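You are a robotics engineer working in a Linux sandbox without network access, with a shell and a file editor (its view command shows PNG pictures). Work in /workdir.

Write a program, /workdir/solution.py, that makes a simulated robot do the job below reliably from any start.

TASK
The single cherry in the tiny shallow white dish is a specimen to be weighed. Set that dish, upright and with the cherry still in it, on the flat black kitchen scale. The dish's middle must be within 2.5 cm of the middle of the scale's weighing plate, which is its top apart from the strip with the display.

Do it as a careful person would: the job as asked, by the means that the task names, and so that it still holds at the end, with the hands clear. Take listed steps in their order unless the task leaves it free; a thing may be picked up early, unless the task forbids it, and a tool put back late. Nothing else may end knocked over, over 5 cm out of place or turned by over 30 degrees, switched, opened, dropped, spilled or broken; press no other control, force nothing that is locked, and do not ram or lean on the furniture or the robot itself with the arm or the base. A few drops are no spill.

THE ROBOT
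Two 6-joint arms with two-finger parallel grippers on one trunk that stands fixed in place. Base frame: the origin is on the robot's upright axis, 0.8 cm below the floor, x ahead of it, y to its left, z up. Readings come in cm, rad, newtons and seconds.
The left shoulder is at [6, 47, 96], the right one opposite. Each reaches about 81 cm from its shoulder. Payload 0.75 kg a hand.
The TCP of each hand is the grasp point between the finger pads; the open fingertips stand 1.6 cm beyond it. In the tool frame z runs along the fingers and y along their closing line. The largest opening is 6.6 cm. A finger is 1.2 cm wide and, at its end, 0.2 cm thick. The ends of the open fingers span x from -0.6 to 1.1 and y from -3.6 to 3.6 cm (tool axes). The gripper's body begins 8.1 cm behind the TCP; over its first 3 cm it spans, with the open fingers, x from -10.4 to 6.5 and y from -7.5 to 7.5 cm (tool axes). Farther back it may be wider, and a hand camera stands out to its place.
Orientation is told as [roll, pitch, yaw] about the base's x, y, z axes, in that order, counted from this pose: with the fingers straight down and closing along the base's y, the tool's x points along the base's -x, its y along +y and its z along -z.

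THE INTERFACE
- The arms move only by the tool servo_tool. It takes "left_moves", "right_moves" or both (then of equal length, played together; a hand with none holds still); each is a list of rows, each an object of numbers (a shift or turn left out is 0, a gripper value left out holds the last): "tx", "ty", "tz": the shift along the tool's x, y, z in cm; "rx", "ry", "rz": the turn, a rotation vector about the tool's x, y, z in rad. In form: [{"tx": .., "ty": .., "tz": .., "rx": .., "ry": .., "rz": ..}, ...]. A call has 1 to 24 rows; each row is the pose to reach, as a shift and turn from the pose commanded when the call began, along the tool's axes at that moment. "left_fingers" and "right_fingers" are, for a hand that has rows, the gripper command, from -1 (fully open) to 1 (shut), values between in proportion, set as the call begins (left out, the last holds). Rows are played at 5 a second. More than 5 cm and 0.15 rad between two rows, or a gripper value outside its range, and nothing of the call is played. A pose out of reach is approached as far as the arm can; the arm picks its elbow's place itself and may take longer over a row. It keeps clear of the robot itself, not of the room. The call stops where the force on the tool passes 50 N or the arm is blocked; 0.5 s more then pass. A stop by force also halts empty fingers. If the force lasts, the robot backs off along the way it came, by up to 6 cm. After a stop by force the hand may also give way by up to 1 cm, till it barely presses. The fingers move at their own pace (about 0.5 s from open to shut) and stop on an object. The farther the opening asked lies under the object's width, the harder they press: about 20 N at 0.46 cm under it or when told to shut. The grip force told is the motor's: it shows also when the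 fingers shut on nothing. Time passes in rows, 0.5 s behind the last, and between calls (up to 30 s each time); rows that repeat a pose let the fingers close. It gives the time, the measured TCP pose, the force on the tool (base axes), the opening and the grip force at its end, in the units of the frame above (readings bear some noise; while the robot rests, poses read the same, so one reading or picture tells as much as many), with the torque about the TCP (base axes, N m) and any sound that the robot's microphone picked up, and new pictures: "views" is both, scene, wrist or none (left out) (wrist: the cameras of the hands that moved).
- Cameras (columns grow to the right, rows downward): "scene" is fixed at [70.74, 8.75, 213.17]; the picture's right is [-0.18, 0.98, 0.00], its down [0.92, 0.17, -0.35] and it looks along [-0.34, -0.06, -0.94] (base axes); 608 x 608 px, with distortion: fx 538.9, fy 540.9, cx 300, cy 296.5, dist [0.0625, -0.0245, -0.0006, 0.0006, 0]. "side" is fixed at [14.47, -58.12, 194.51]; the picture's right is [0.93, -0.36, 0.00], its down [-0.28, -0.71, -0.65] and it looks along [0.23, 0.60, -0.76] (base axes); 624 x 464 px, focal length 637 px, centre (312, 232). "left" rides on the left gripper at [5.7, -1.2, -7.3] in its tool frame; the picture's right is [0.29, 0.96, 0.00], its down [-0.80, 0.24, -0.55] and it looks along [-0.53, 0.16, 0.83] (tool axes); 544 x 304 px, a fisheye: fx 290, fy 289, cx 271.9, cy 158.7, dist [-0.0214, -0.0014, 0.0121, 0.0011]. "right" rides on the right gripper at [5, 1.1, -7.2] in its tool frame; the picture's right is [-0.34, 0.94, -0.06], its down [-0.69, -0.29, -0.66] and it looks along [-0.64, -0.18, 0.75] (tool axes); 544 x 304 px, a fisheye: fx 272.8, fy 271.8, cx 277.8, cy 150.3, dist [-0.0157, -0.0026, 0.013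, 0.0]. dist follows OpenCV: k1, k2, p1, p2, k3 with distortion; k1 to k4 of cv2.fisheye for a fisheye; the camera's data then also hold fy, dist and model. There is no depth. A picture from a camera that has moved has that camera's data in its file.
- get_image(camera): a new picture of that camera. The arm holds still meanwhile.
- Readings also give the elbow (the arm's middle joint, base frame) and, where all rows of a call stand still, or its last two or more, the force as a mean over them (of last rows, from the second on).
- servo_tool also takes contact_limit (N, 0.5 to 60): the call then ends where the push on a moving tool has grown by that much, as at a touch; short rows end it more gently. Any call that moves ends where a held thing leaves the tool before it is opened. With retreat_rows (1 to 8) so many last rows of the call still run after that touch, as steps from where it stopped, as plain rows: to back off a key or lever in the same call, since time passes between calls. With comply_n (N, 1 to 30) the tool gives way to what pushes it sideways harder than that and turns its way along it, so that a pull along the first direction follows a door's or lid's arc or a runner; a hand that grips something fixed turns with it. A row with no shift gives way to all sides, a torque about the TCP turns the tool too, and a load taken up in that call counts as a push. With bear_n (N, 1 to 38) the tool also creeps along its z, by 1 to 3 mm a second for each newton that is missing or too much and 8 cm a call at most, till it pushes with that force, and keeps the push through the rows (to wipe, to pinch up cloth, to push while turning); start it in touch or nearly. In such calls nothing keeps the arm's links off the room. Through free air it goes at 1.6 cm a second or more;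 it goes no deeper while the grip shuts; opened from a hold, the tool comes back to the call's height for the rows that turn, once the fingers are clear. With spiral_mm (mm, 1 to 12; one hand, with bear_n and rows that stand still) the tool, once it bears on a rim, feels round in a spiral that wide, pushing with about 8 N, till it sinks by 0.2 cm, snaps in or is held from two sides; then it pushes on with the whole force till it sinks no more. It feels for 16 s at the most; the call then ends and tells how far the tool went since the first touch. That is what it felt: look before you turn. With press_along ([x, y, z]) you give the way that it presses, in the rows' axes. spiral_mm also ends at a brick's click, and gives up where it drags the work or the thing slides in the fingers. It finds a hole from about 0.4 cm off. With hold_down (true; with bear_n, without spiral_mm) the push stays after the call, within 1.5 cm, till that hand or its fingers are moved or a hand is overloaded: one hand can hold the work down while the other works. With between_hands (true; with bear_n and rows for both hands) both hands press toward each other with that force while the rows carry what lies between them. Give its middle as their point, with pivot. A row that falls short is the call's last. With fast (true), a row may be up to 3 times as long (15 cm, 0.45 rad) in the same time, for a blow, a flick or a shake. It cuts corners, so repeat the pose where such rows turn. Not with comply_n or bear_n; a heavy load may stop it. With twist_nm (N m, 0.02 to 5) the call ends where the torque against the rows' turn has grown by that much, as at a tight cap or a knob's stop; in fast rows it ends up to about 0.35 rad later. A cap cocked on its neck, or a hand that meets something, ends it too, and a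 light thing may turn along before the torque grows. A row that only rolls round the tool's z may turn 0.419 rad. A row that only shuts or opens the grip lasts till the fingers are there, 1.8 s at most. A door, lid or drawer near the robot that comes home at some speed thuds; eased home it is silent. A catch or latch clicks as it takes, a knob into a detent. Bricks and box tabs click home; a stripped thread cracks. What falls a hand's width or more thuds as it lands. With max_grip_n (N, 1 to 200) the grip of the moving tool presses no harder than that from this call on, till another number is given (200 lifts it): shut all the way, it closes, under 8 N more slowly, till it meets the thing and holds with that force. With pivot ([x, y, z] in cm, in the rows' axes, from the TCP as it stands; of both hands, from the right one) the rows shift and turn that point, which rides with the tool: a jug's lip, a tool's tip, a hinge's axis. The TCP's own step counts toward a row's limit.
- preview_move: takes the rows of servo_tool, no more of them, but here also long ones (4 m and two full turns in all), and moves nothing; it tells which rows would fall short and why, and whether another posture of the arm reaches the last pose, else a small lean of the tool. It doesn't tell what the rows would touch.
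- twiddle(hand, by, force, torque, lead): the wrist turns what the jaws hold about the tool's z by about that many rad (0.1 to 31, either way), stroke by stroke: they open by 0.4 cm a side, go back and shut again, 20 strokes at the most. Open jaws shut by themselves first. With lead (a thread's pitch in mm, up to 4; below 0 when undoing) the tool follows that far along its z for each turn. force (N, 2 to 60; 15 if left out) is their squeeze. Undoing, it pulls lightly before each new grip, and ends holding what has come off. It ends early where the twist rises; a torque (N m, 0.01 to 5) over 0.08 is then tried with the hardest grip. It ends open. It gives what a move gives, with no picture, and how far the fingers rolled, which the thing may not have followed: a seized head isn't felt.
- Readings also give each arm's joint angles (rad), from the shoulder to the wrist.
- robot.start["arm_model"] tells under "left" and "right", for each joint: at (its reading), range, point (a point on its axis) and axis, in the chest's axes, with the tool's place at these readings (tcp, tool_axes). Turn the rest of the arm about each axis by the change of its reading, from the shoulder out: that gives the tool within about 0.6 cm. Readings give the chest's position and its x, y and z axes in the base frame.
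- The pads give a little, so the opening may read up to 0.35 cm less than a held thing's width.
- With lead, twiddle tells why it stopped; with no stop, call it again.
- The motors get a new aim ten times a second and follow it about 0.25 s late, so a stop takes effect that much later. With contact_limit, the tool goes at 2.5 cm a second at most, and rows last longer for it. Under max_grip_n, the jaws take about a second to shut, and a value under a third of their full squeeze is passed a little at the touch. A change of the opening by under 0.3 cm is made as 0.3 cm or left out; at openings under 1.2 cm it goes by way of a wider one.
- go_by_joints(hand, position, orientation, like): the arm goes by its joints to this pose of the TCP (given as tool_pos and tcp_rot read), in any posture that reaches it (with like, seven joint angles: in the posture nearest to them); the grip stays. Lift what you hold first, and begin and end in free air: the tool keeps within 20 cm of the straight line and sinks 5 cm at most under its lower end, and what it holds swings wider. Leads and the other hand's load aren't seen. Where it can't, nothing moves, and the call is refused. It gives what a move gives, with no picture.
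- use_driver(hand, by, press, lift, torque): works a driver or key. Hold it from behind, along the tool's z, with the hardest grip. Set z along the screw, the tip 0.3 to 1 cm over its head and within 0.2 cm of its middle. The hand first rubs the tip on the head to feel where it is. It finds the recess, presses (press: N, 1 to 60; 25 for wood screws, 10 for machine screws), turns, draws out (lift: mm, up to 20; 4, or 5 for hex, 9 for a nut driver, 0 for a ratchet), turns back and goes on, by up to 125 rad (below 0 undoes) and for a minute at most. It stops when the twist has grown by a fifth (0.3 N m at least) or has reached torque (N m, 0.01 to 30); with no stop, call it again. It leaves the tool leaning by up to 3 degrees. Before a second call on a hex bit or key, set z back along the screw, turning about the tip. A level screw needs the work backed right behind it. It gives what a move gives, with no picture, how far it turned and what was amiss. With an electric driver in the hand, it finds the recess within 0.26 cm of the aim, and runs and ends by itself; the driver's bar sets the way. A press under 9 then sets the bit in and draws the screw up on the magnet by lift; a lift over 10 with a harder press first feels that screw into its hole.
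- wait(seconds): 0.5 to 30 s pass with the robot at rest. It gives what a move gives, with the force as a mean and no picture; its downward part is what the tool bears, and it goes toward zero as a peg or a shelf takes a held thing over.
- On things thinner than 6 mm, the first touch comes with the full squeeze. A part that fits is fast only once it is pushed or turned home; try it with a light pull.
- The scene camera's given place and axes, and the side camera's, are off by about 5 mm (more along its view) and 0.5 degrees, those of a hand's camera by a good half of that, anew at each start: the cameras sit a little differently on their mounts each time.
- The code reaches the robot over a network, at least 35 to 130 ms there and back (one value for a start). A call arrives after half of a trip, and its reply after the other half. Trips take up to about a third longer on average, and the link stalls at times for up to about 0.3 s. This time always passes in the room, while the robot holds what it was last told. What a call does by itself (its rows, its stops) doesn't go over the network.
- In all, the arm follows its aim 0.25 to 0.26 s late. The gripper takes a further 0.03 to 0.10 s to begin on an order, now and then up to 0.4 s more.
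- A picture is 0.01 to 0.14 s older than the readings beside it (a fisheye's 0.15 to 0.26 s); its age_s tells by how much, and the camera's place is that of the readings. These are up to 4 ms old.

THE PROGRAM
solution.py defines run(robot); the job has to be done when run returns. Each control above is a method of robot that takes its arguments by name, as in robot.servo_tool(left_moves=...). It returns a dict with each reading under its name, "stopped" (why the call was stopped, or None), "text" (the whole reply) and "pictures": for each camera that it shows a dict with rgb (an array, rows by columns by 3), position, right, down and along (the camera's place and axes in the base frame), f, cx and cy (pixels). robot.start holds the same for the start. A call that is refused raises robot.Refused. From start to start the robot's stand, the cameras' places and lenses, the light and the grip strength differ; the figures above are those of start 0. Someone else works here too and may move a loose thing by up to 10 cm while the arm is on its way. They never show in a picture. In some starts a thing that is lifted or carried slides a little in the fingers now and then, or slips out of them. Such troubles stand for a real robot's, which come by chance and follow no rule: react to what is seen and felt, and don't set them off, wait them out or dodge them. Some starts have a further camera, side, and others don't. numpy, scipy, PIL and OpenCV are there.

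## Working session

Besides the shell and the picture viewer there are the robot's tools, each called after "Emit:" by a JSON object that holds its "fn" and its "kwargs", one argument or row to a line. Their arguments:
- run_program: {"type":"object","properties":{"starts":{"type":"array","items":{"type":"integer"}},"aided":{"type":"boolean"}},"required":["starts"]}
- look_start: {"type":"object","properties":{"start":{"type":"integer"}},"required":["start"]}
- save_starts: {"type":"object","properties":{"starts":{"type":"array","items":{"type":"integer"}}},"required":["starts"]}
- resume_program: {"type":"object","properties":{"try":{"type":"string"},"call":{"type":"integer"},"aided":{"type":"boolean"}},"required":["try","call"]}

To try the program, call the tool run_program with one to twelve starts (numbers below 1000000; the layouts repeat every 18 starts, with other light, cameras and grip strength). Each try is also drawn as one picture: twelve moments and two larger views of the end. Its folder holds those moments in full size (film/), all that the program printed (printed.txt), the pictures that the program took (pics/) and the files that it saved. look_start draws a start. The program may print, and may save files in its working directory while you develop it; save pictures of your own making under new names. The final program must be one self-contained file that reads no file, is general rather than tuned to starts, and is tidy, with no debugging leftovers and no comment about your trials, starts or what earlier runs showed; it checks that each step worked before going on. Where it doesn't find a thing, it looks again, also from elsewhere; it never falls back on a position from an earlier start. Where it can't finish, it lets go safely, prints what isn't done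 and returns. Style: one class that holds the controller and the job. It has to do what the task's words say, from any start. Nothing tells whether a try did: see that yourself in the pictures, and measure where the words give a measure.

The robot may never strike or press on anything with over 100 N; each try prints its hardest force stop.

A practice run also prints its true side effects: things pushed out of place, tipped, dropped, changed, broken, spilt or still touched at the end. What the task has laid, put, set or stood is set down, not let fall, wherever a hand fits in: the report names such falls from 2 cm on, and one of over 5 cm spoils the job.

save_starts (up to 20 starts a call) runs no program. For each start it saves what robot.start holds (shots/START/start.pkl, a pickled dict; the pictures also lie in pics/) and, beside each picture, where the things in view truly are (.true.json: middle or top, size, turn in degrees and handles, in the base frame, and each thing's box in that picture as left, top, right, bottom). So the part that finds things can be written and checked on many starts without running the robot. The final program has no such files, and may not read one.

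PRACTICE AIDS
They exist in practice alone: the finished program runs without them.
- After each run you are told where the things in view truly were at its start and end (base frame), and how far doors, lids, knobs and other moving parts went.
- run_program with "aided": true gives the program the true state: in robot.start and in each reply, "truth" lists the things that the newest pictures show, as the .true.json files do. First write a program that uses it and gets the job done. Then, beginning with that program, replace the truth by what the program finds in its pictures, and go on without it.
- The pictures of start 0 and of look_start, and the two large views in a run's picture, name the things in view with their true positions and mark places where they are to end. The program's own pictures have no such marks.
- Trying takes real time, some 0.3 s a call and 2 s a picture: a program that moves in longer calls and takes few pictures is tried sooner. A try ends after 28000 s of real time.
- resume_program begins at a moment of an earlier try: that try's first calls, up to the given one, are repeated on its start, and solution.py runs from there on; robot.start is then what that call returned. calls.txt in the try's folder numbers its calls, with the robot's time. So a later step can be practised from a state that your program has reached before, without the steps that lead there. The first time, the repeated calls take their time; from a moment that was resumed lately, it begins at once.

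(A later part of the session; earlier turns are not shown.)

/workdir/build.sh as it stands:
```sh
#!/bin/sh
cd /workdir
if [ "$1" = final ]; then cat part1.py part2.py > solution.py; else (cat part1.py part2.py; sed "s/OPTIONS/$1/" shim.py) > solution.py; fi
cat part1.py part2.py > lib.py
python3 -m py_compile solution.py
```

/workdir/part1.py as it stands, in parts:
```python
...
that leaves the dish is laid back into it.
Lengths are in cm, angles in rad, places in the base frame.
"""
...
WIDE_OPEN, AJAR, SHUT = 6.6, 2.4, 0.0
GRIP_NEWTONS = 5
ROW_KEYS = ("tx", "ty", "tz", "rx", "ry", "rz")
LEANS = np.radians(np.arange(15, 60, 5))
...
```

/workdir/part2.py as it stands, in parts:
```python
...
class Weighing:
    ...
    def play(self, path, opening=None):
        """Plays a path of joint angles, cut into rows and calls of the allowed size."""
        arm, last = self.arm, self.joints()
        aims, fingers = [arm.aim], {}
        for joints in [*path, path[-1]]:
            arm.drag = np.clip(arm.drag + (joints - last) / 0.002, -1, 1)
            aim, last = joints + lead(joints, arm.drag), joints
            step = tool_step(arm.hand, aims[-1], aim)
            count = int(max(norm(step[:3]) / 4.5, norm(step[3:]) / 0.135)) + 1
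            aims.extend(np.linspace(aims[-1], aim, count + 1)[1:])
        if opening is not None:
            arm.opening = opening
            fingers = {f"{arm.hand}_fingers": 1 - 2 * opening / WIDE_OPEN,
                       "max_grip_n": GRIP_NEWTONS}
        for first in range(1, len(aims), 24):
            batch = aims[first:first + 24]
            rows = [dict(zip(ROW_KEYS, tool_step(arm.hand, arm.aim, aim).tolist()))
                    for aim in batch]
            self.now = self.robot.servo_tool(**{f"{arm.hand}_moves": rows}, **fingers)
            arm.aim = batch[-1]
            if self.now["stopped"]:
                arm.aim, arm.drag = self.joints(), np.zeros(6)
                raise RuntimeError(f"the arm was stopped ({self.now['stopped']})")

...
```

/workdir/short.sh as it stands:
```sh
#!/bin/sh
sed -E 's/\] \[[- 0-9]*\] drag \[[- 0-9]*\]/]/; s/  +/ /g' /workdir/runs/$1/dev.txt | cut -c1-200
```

Emit:
{"fn": "run_program", "kwargs": {
  "starts": [60,61,62,63],
  "aided": true
}}

```text
start 60: the program ran to its end; ended at 126 s after 54 calls; force stops 0; side effects: none; picture: runs/014_start60/film.png
truly, at the start (base frame, cm): salt dish middle [62.7, -4.6, 96.9], turned 78.0 degrees; kitchen scale pan top [62.2, 11.0, 97.6], turned -134.0 degrees; kitchen scale tare button middle [51.3, 14.1, 97.7], slid to -0.0 (shut 0.0, open 0.2); kitchen scale middle [60.9, 12.2, 96.7], turned -134.0 degrees; postcard middle [65.0, 25.6, 95.9], turned -44.0 degrees; cherry middle [62.7, -4.6, 97.3], turned -134.0 degrees
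truly, at the end (base frame, cm): salt dish middle [62.5, 11.0, 98.7], turned 77.0 degrees; kitchen scale pan top [62.2, 11.0, 97.6], turned -134.0 degrees; kitchen scale tare button middle [51.3, 14.1, 97.7], slid to -0.0 (shut 0.0, open 0.2)
truly, parts that move: kitchen scale tare button slides from 0 (shut) to 2 (open) mm: -0 at the start, -0 to -0 on the way, -0 at the end; sideboard cutlery drawer slides from 0 (shut) to 289 (open) mm: 0 at the start, 0 to 0 on the way, 0 at the end
Done: the dish is 0.2 cm from the middle of the plate, with its cherry.

start 61: the program ran to its end; ended at 62 s after 31 calls; force stops 0; side effects: none; picture: runs/014_start61/film.png
truly, at the start (base frame, cm): salt dish middle [37.9, -13.5, 95.7], turned 26.0 degrees; kitchen scale pan top [49.9, -3.6, 96.3], turned 174.0 degrees; strawberry middle [35.1, -29.7, 97.6], turned 58.0 degrees; cherry middle [37.9, -13.5, 96.0], turned 174.0 degrees; strawberry middle [34.5, -32.0, 96.5], turned 7.0 degrees; strawberry middle [37.2, -30.3, 96.5], turned 145.0 degrees; dessert bowl middle [36.8, -32.7, 97.4], turned 117.0 degrees; strawberry middle [34.2, -34.4, 97.5], turned 7.0 degrees; strawberry middle [37.0, -32.7, 97.1], turned 96.0 degrees; strawberry middle [39.4, -30.9, 97.2], turned 100.0 degrees; strawberry middle [36.4, -35.0, 96.4], turned -83.0 degrees; strawberry middle [39.1, -33.2, 96.4], turned -83.0 degrees; strawberry middle [38.5, -35.2, 97.3], turned -129.0 degrees; strawberry middle [46.9, -22.8, 96.9], turned 76.0 degrees; strawberry middle [46.3, -27.5, 97.2], turned 14.0 degrees; strawberry middle [46.4, -25.2, 96.4], turned -74.0 degrees
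truly, at the end (base frame, cm): salt dish middle [50.2, -3.7, 97.4], turned 41.0 degrees; kitchen scale pan top [49.9, -3.6, 96.3], turned 174.0 degrees; strawberry middle [35.1, -29.7, 97.6], turned 58.0 degrees; strawberry middle [34.2, -34.4, 97.5], turned 7.0 degrees; strawberry middle [34.5, -32.0, 96.5], turned 7.0 degrees; dessert bowl middle [36.8, -32.7, 97.4], turned 117.0 degrees; strawberry middle [37.0, -32.7, 97.1], turned 96.0 degrees; strawberry middle [37.2, -30.3, 96.5], turned 145.0 degrees; strawberry middle [36.4, -35.0, 96.4], turned -83.0 degrees; strawberry middle [38.5, -35.2, 97.3], turned -129.0 degrees; strawberry middle [39.4, -30.9, 97.2], turned 100.0 degrees; strawberry middle [39.1, -33.2, 96.4], turned -83.0 degrees; half baguette middle [46.9, -46.0, 107.2]; strawberry middle [46.3, -27.5, 97.2], turned 14.0 degrees; strawberry middle [46.4, -25.2, 96.4], turned -74.0 degrees; strawberry middle [46.9, -22.8, 96.9], turned 76.0 degrees
truly, parts that move: kitchen scale tare button slides from 0 (shut) to 2 (open) mm: -0 at the start, -0 to -0 on the way, -0 at the end
Done: the dish is 0.3 cm from the middle of the plate, with its cherry.

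start 62: the program ran to its end; ended at 63 s after 32 calls; force stops 0; side effects: none; picture: runs/014_start62/film.png
truly, at the start (base frame, cm): salt dish middle [43.2, 4.5, 108.1], turned 27.0 degrees; kitchen scale pan top [56.4, 15.9, 108.8], turned 175.0 degrees; postcard middle [41.3, -62.6, 106.9], turned -115.0 degrees; russet apple middle [51.3, -37.1, 110.4], turned 156.0 degrees; half baguette middle [55.8, -39.3, 120.9]; glass fruit bowl middle [55.8, -37.5, 112.8], turned 54.0 degrees; russet apple middle [57.6, -41.3, 110.5], turned 85.0 degrees; half baguette middle [54.1, -31.7, 121.2]; kitchen scale tare button middle [51.5, 27.5, 108.9], slid to -0.0 (shut 0.0, open 0.2); half baguette middle [56.0, -35.5, 125.9]; strawberry middle [39.6, -19.1, 110.1], turned 8.0 degrees; strawberry middle [42.0, -19.6, 108.9], turned -82.0 degrees; strawberry middle [44.4, -19.8, 109.8], turned -128.0 degrees; russet apple middle [58.3, -33.8, 110.6], turned -148.0 degrees; meringue middle [41.1, -75.9, 109.0], turned 47.0 degrees; sideboard linen drawer middle [42.7, -62.6, 90.1], slid to 5.31 (shut 0.0, open 32.1)
truly, at the end (base frame, cm): salt dish middle [56.6, 15.8, 110.0], turned 33.0 degrees; kitchen scale pan top [56.4, 15.9, 108.8], turned 175.0 degrees; postcard middle [41.3, -62.6, 106.9], turned -115.0 degrees; russet apple middle [51.3, -37.1, 110.4], turned 156.0 degrees; half baguette middle [55.8, -39.3, 120.9]; half baguette middle [54.1, -31.7, 121.2]; glass fruit bowl middle [55.8, -37.5, 112.8], turned 54.0 degrees; half baguette middle [56.0, -35.5, 125.9]; russet apple middle [57.6, -41.3, 110.5], turned 85.0 degrees; kitchen scale tare button middle [51.5, 27.5, 108.9], slid to -0.0 (shut 0.0, open 0.2); strawberry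 middle [39.6, -19.1, 110.1], turned 8.0 degrees; strawberry middle [42.0, -19.6, 108.9], turned -82.0 degrees; strawberry middle [44.4, -19.8, 109.8], turned -128.0 degrees; meringue middle [41.1, -75.9, 109.0], turned 47.0 degrees; russet apple middle [58.3, -33.8, 110.6], turned -148.0 degrees; strawberry middle [39.9, -16.4, 109.0], turned 9.0 degrees
truly, parts that move: kitchen scale tare button slides from 0 (shut) to 2 (open) mm: -0 at the start, -0 to -0 on the way, -0 at the end; sideboard linen drawer slides from 0 (shut) to 321 (open) mm: 53.1 at the start, 53.1 to 53.1 on the way, 53.1 at the end
Done: the dish is 0.2 cm from the middle of the plate, with its cherry.

start 63: the program ran to its end; ended at 64 s after 31 calls; force stops 0; side effects: none; picture: runs/014_start63/film.png
truly, at the start (base frame, cm): salt dish middle [52.8, 45.7, 94.1], turned 123.0 degrees; kitchen scale pan top [41.8, 56.1, 94.7], turned -89.0 degrees; postcard middle [34.7, 75.7, 98.3], turned 1.0 degrees; postcard middle [34.7, 76.8, 98.3], turned 1.0 degrees; postcard middle [34.6, 77.9, 98.3], turned 1.0 degrees; postcard rack middle [34.7, 76.8, 96.6], turned -89.0 degrees; postcard middle [33.9, 68.0, 93.1], turned 1.0 degrees; seed booklet cover middle [36.3, 84.2, 98.9], turned to 0.0 degrees (shut 0.0, open 175.0); seed booklet middle [36.8, 84.3, 98.9], turned -89.0 degrees; receipt book cover middle [38.7, 84.3, 99.5], turned to -0.0 degrees (shut 0.0, open 175.0); receipt book middle [39.2, 84.4, 99.5], turned -89.0 degrees; stamp book cover middle [41.1, 84.3, 100.0], turned to 0.0 degrees (shut 0.0, open 175.0); stamp book middle [41.6, 84.4, 100.0], turned -89.0 degrees; kitchen scale tare button middle [32.3, 50.8, 94.8], slid to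 -0.0 (shut 0.0, open 0.2); recipe booklet cover middle [43.5, 84.4, 98.9], turned to 0.0 degrees (shut 0.0, open 175.0); letter box middle [41.5, 84.4, 95.8], turned -89.0 degrees
truly, at the end (base frame, cm): salt dish middle [42.1, 56.1, 95.8], turned 133.0 degrees; kitchen scale pan top [41.8, 56.1, 94.7], turned -89.0 degrees; kitchen scale tare button middle [32.3, 50.8, 94.8], slid to -0.0 (shut 0.0, open 0.2); cherry middle [41.5, 57.3, 96.1], turned -79.0 degrees; kitchen scale middle [40.1, 56.1, 93.9], turned -89.0 degrees; postcard middle [33.9, 68.0, 93.1], turned 1.0 degrees; postcard middle [34.7, 75.7, 98.3], turned 1.0 degrees; postcard middle [34.7, 76.8, 98.3], turned 1.0 degrees; postcard middle [34.6, 77.9, 98.3], turned 1.0 degrees; postcard rack middle [34.7, 76.8, 96.6], turned -89.0 degrees; strawberry middle [60.4, 57.3, 95.2], turned 140.0 degrees
truly, parts that move: seed booklet cover turns from 0 (shut) to 175 (open) degrees: 0 at the start, 0 to 0 on the way, 0 at the end; receipt book cover turns from 0 (shut) to 175 (open) degrees: -0 at the start, -0 to -0 on the way, -0 at the end; stamp book cover turns from 0 (shut) to 175 (open) degrees: 0 at the start, 0 to 0 on the way, 0 at the end; kitchen scale tare button slides from 0 (shut) to 2 (open) mm: -0 at the start, -0 to -0 on the way, -0 at the end; recipe booklet cover turns from 0 (shut) to 175 (open) degrees: 0 at the start, 0 to 0 on the way, 0 at the end; sideboard cutlery drawer slides from 0 (shut) to 278 (open) mm: 26 at the start, 26 to 26 on the way, 26 at the end
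Done: the dish is 0.4 cm from the middle of the plate, with its cherry.
```

```bash
cd /workdir && ./short.sh 014_start60 | grep -v "fit \|cal " | cut -c1-170; python3 slides.py 'runs/014_*'
```

```text
start dish [62.7, -4.6, 96.9] 0 pan [62.2, 11.0, 97.6] -134.0 cherry [62.7, -4.6, 97.3] 
survey
 scene plate [63.68 11.5 97.71] dish [64.14 -4.21 98.18] r3.10 [0. 0. 1.] q0.98 [-0. 0.08 0. ] None 
transfer
plan left side -1 lean 55 pick -63 put -32 [63.68 11.5 99.92] cost 32.4
plan right side 1 lean 45 pick 58 put 60 [54.39 3.29 98.19] cost 11.6
face_dish
 t18.4 l 12 [ 20.09 30.28 120.8 ] err [-0.07 0.1 -0.01] F14 o 6.59 g0 
 t21.2 r 10 [ 23.02 -61.13 120.6 ] err [ 0.16 -0.03 -0.21] F10 o 6.59 g0 
 t25.6 r 17 [ 24.19 -34.81 120.82] err [-0.17 0.1 0.01] F9 o 6.59 g0 
 t30.0 r 14 [ 56.78 -10.95 105.88] err [-0.04 0.06 -0.22] F17 o 6.59 g0 
plan left side -1 lean 55 pick -63 put -32 [63.68 11.5 99.92] cost 32.4
plan right side 1 lean 45 pick 51 put 53 [54.39 3.29 98.19] cost 8.9
take
 t39.0 r 7 [ 57.08 -5.12 101.74] err [ 0.03 0.1 -0.09] F7 o 3.32 g0 
 t42.0 r 6 [60.16 -3.2 98.22] err [-0.06 -0.06 -0.16] F29 o 2.42 g0 
 t46.0 r 12 [60.26 -3.2 98.19] err [ 0.1 0. -0.03] F16 o 0.42 g8 dish [62.5, -4.6, 97.1] 5 cherry [62.4, -4.7, 97.5] 
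carry
 t49.0 r 6 [ 60.23 -3.21 101.57] err [-0.01 0.01 -0.25] F34 o 0.42 g7 dish [62.5, -4.6, 100.3] 5 cherry [62.4, -4.7, 100.7] 
 t53.2 r 12 [ 50.3 4.03 101.81] err [-0.04 -0.06 -0.08] F28 o 0.42 g7 dish [52.6, 2.7, 100.6] 4 cherry [52.5, 2.7, 101.0] 
 t57.4 r 6 [50.74 4.21 98.97] err [ 0. -0.01 0.02] F7 o 0.42 g7 dish [53.1, 2.9, 97.8] 4 cherry [53.0, 2.9, 98.1] 
set_down
 t59.5 r 2 [50.74 4.2 98.44] err [ 0. -0.01 -0.03] F9 o 0.42 g7 dish [53.0, 2.9, 97.3] 4 cherry [53.0, 2.8, 97.6] 
 t60.8 r 2 [50.81 4.27 98.24] err [0.07 0.06 0.27] F13 o 0.42 g7 dish [53.1, 3.0, 97.1] 5 cherry [53.0, 2.9, 97.4] 
 t62.0 r 2 [50.86 4.37 98.15] err [0.12 0.16 0.68] F15 o 0.42 g7 dish [53.2, 3.1, 97.2] 6 cherry [53.1, 3.0, 97.5] 
withdraw
 t63.5 r 3 [50.92 4.39 97.92] err [ 0.06 0.02 -0.23] F10 o 1.53 g0 dish [53.1, 3.1, 96.9] 0 cherry [53.0, 3.3, 97.4] 
 t65.5 r 6 [ 49.25 3.75 101.64] err [ 0.05 -0.02 0.16] F28 o 1.53 g0 cherry [53.4, 3.7, 97.3] 
 t67.6 r 6 [ 44.71 0.21 108.96] err [ 0.03 -0.07 -0.12] F24 o 1.53 g0 
 t71.7 r 13 [ 18.79 -28.94 120.48] err [ 0.12 0.09 -0.33] F14 o 1.53 g0 
survey
 scene plate [63.68 11.5 97.73] dish [54.51 3.47 98.21] r3.10 [-0. -0. 1.] q0.98 [0.32 0.78 0. ] None 
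transfer
plan left side -1 lean 40 pick -42 put -46 [63.68 11.5 99.95] cost 0.7
face_dish
 t86.6 l 12 [ 45.32 8.65 105.95] err [-0.24 0.02 0.24] F18 o 6.59 g0 
plan left side -1 lean 40 pick -42 put -39 [63.68 11.5 99.95] cost -1.4
take
 t92.5 l 8 [ 47.98 2.25 102.1 ] err [-0.03 -0.04 0.12] F18 o 3.34 g0 
 t95.2 l 5 [50.82 0.93 98.73] err [ 0.03 -0.04 0.07] F20 o 2.44 g0 
 t100.3 l 12 [50.99 0.76 98.84] err [ 0.17 -0.17 0.11] F6 o 0.42 g7 dish [53.4, 3.2, 97.1] 1 cherry [52.9, 3.9, 97.4] 
carry
 t103.3 l 6 [ 50.65 0.73 102.19] err [-0.06 0.04 -0.13] F9 o 0.42 g8 dish [53.0, 3.0, 100.3] 0 cherry [52.5, 3.7, 100.7] 
 t107.5 l 12 [ 59.96 8.58 102.09] err [-0.01 -0.05 -0.13] F27 o 0.42 g7 dish [62.2, 11.0, 100.3] 1 cherry [61.6, 11.7, 100.6] 
 t111.0 l 3 [ 60.1 8.63 101.21] err [ 0.11 -0.03 0.08] F30 o 0.42 g8 dish [62.3, 11.1, 99.4] 0 cherry [61.8, 11.8, 99.8] 
set_down
 t113.2 l 2 [ 60.1 8.63 100.63] err [-0. 0. -0.08] F29 o 0.42 g7 dish [62.3, 11.1, 98.8] 0 cherry [61.8, 11.8, 99.2] 
 t114.4 l 2 [ 60.13 8.66 100.47] err [0.03 0.03 0.26] F26 o 0.42 g8 dish [62.4, 11.1, 98.7] 1 cherry [61.8, 11.8, 99.0] 
 t115.7 l 2 [ 60.26 8.55 100.46] err [ 0.16 -0.08 0.75] F12 o 0.42 g8 dish [62.5, 11.0, 98.7] 1 cherry [61.9, 11.7, 99.1] 
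withdraw
 t117.1 l 3 [ 60.25 8.55 100.01] err [-0.01 0. -0.45] F4 o 1.51 g0 dish [62.5, 11.0, 98.7] 0 cherry [61.9, 11.7, 99.0] 
 t119.4 l 7 [ 58.42 8.69 103.88] err [-0.09 0.03 0.27] F15 o 1.51 g0 
 t121.5 l 6 [ 53.16 10.65 110.89] err [-0.25 -0.03 -0.55] F9 o 1.51 g0 
 t125.5 l 12 [ 22.16 31.95 120.42] err [ 0.03 -0.12 -0.39] F11 o 1.51 g0 
survey
 scene plate [63.67 11.49 97.78] dish [63.84 11.4 99.99] r3.10 [ 0. -0. 1.] q0.97 [-0.64 0.86 0. ] None 
5 grips
```

```bash
cd /workdir && for s in 61 63; do ./short.sh 014_start$s | grep -v "fit \|cal " | cut -c1-170 | sed -n '9,40p'; done
```

```text
 t20.3 r 5 [ 16.45 -27.86 120.74] err [-0.12 -0.13 -0.07] F10 o 6.6 g0 
 t23.2 r 11 [ 29.66 -16.08 107.58] err [-0.14 -0.12 0.47] F8 o 6.6 g0 
plan right side 1 lean 30 pick 47 put 52 [49.76 -3.45 99.21] cost -2.0
take
 t29.7 r 9 [ 34. -12.39 100.53] err [0.13 0.03 0.26] F13 o 2.4 g0 
 t31.5 r 2 [ 33.99 -12.85 99.96] err [-0.01 0.06 -0.16] F16 o 2.4 g0 
 t33.9 r 5 [ 36.13 -12.04 96.77] err [0.04 0.05 0.05] F5 o 2.4 g0 cherry [38.1, -13.6, 96.0] 
 t37.7 r 12 [ 36.22 -11.95 96.84] err [0.09 0.09 0.07] F10 o 0.39 g6 dish [38.4, -13.2, 95.9] 3 cherry [37.5, -13.3, 96.1] 
carry
 t40.4 r 6 [ 35.95 -12.07 100.26] err [-0.02 -0.01 -0.15] F10 o 0.39 g6 dish [38.1, -13.5, 99.2] 1 cherry [37.2, -13.6, 99.5] 
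 t44.7 r 14 [ 47.81 -2.39 100.41] err [-0.05 0.03 -0.02] F28 o 0.39 g6 dish [50.0, -3.7, 99.3] 1 cherry [49.1, -3.9, 99.6] 
 t48.3 r 4 [47.62 -2.3 99.08] err [-0.07 0.08 -0.12] F5 o 0.39 g6 dish [49.9, -3.6, 98.0] 1 cherry [49.0, -3.8, 98.3] 
set_down
 t50.2 r 2 [47.63 -2.25 98.64] err [0.01 0.05 0.06] F8 o 0.39 g7 dish [49.9, -3.5, 97.5] 1 cherry [49.0, -3.7, 97.9] 
 t51.9 r 2 [47.69 -2.27 98.5 ] err [0.07 0.03 0.42] F10 o 0.4 g5 cherry [49.0, -3.7, 97.8] 
 t53.1 r 2 [47.83 -2.14 98.28] err [0.21 0.16 0.7 ] F25 o 0.41 g5 dish [50.0, -3.3, 97.6] 3 cherry [49.0, -3.6, 97.9] 
withdraw
 t54.4 r 3 [47.88 -2.2 98.24] err [ 0.05 -0.06 -0.04] F15 o 1.47 g0 dish [50.2, -3.7, 97.4] 0 cherry [50.4, -5.1, 97.8] 
 t56.4 r 6 [ 46.43 -2.47 102.25] err [-0.03 -0.11 0.27] F10 o 1.5 g0 
 t58.4 r 6 [ 42.49 -4.31 111.02] err [-0.19 -0.1 0.24] F11 o 1.5 g0 
 t61.7 r 13 [ 18.87 -28.82 120.25] err [ 0.16 0.25 -0.56] F13 o 1.5 g0 
survey
 scene plate [49.75 -3.43 97.03] dish [50.08 -3.52 99.23] r3.10 [-0. 0. 1.] q0.97 [ 0.09 -1.33 0. ] None 
 t22.1 l 19 [ 27.18 41.05 120.77] err [-0.06 -0.27 -0.04] F2 o 6.6 g0 cherry [52.8, 45.7, 94.4] 
 t25.1 l 11 [ 45.06 43.73 103.98] err [-0.12 0.05 0.03] F7 o 6.6 g0 
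plan left side -1 lean 30 pick -1 put 15 [42.93 56.61 96.34] cost -2.0
take
 t30.8 l 8 [50.69 42.57 98.18] err [-0.16 -0.04 -0.04] F6 o 3.3 g0 
 t33.3 l 5 [52.46 43.38 95.07] err [-0.25 -0.04 0.15] F17 o 2.39 g0 cherry [52.9, 46.0, 94.4] 
 t37.1 l 12 [52.66 43.47 95. ] err [ 0.2 0.09 -0.07] F6 o 0.57 g6 dish [52.8, 45.9, 94.1] 1 cherry [53.0, 46.2, 94.4] 
carry
 t40.7 l 6 [52.65 43.17 97.94] err [ 0.11 0.02 -0.58] F9 o 0.44 g5 dish [53.0, 45.8, 96.8] 5 cherry [52.6, 47.1, 97.0] 
 t41.9 l 2 [52.58 43.21 98.39] err [ 0.04 0.06 -0.13] F11 o 0.44 g5 dish [52.9, 45.8, 97.3] 5 cherry [52.6, 47.2, 97.5] 
 t46.3 l 14 [42.4 53.47 98.6 ] err [ 0.07 0.06 -0.29] F16 o 0.44 g5 dish [41.9, 56.2, 97.6] 1 cherry [41.2, 57.4, 97.9] 
 t49.9 l 3 [42.39 53.25 97.98] err [ 0.04 -0.14 0.28] F7 o 0.44 g5 dish [41.9, 55.9, 96.9] 1 cherry [41.2, 57.2, 97.2] 
set_down
 t51.9 l 2 [42.43 53.18 97.55] err [ 0.04 -0.07 0.07] F7 o 0.44 g5 dish [42.0, 55.9, 96.5] 1 cherry [41.3, 57.1, 96.8] 
 t53.0 l 2 [42.38 53.19 97.08] err [-0.01 -0.06 0.1 ] F7 o 0.44 g4 dish [41.9, 55.9, 96.0] 1 cherry [41.2, 57.1, 96.3] 
 t54.2 l 2 [42.45 53.18 96.76] err [ 0.06 -0.07 0.28] F9 o 0.42 g4 dish [42.0, 55.9, 95.8] 1 cherry [41.4, 57.1, 96.1] 
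 t55.4 l 2 [42.59 53.25 96.72] err [ 0.2 -0. 0.74] F14 o 0.42 g5 dish [42.2, 55.9, 95.8] 2 cherry [41.5, 57.2, 96.2] 
withdraw
 t56.8 l 3 [42.54 53.26 96.61] err [-0.05 0.01 -0.11] F2 o 1.51 g0 dish [42.1, 56.1, 95.8] 0 cherry [41.5, 57.3, 96.1] 
 t59.0 l 7 [ 41.92 51.94 100.06] err [ 0.04 0.08 -0.24] F10 o 1.51 g0 
 t61.2 l 7 [ 38.71 48.74 108.98] err [-0.14 -0.12 -0.09] F8 o 1.51 g0 
 t63.8 l 9 [ 27.66 42.22 120.61] err [ 0.2 -0.02 -0.2 ] F8 o 1.51 g0 
survey
 scene plate [42.96 56.55 94.29] dish [43.29 56.4 96.42] r3.05 [ 0. -0. 1.] q0.96 [-0.58 1.16 0. ] None 
```

```bash
cd /workdir && python3 - <<'E'
p=open('part1.py').read()
p=p.replace("GRIP_NEWTONS = 5\n","LIGHT_GRIP, FULL_GRIP = 5, 200\n")
p=p.replace("Lengths are in cm, angles in rad, places in the base frame.","Lengths are in cm, angles in rad, forces in N, places in the base frame.")
open('part1.py','w').write(p)
p=open('part2.py').read()
old='''            arm.opening = opening
            fingers = {f"{arm.hand}_fingers": 1 - 2 * opening / WIDE_OPEN,
                       "max_grip_n": GRIP_NEWTONS}
'''
new='''            squeeze = LIGHT_GRIP if SHUT in (arm.opening, opening) else FULL_GRIP
            fingers = {f"{arm.hand}_fingers": 1 - 2 * opening / WIDE_OPEN, "max_grip_n": squeeze}
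            arm.opening = opening
'''
assert old in p
open('part2.py','w').write(p.replace(old,new))
E
./build.sh final; awk 'length>100' solution.py; wc solution.py; python3 - <<'E'
import ast,re
s=open('/workdir/solution.py').read(); t=ast.parse(s)
names=[n.id for n in ast.walk(t) if isinstance(n,ast.Name) and isinstance(n.ctx,ast.Load)]+[n.attr for n in ast.walk(t) if isinstance(n,ast.Attribute) and isinstance(n.ctx,ast.Load)]
for n in ast.walk(t):
    if isinstance(n,ast.FunctionDef):
        if n.name not in names: print('unused def',n.name)
        loads={m.id for m in ast.walk(n) if isinstance(m,ast.Name) and isinstance(m.ctx,ast.Load)}
        for m in ast.walk(n):
            if isinstance(m,ast.Name) and isinstance(m.ctx,ast.Store) and m.id not in loads and m.id!='_': print('unused local',n.name,m.id)
            if isinstance(m,ast.arg) and m.arg not in loads: print('unused arg',n.name,m.arg)
for n in t.body:
    if isinstance(n,ast.Assign):
        for m in ast.walk(n):
            if isinstance(m,ast.Name) and isinstance(m.ctx,ast.Store) and m.id not in names: print('unused const',m.id)
print(re.findall(r'truth|open\(|pickle|print\(.*',s))
E
```

```text
  961  5633 46258 solution.py
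unused def __init__
unused arg offset_of self
['print(f"Trouble in {step.__name__}: {trouble}.")', 'print(Weighing(robot).work())']
```

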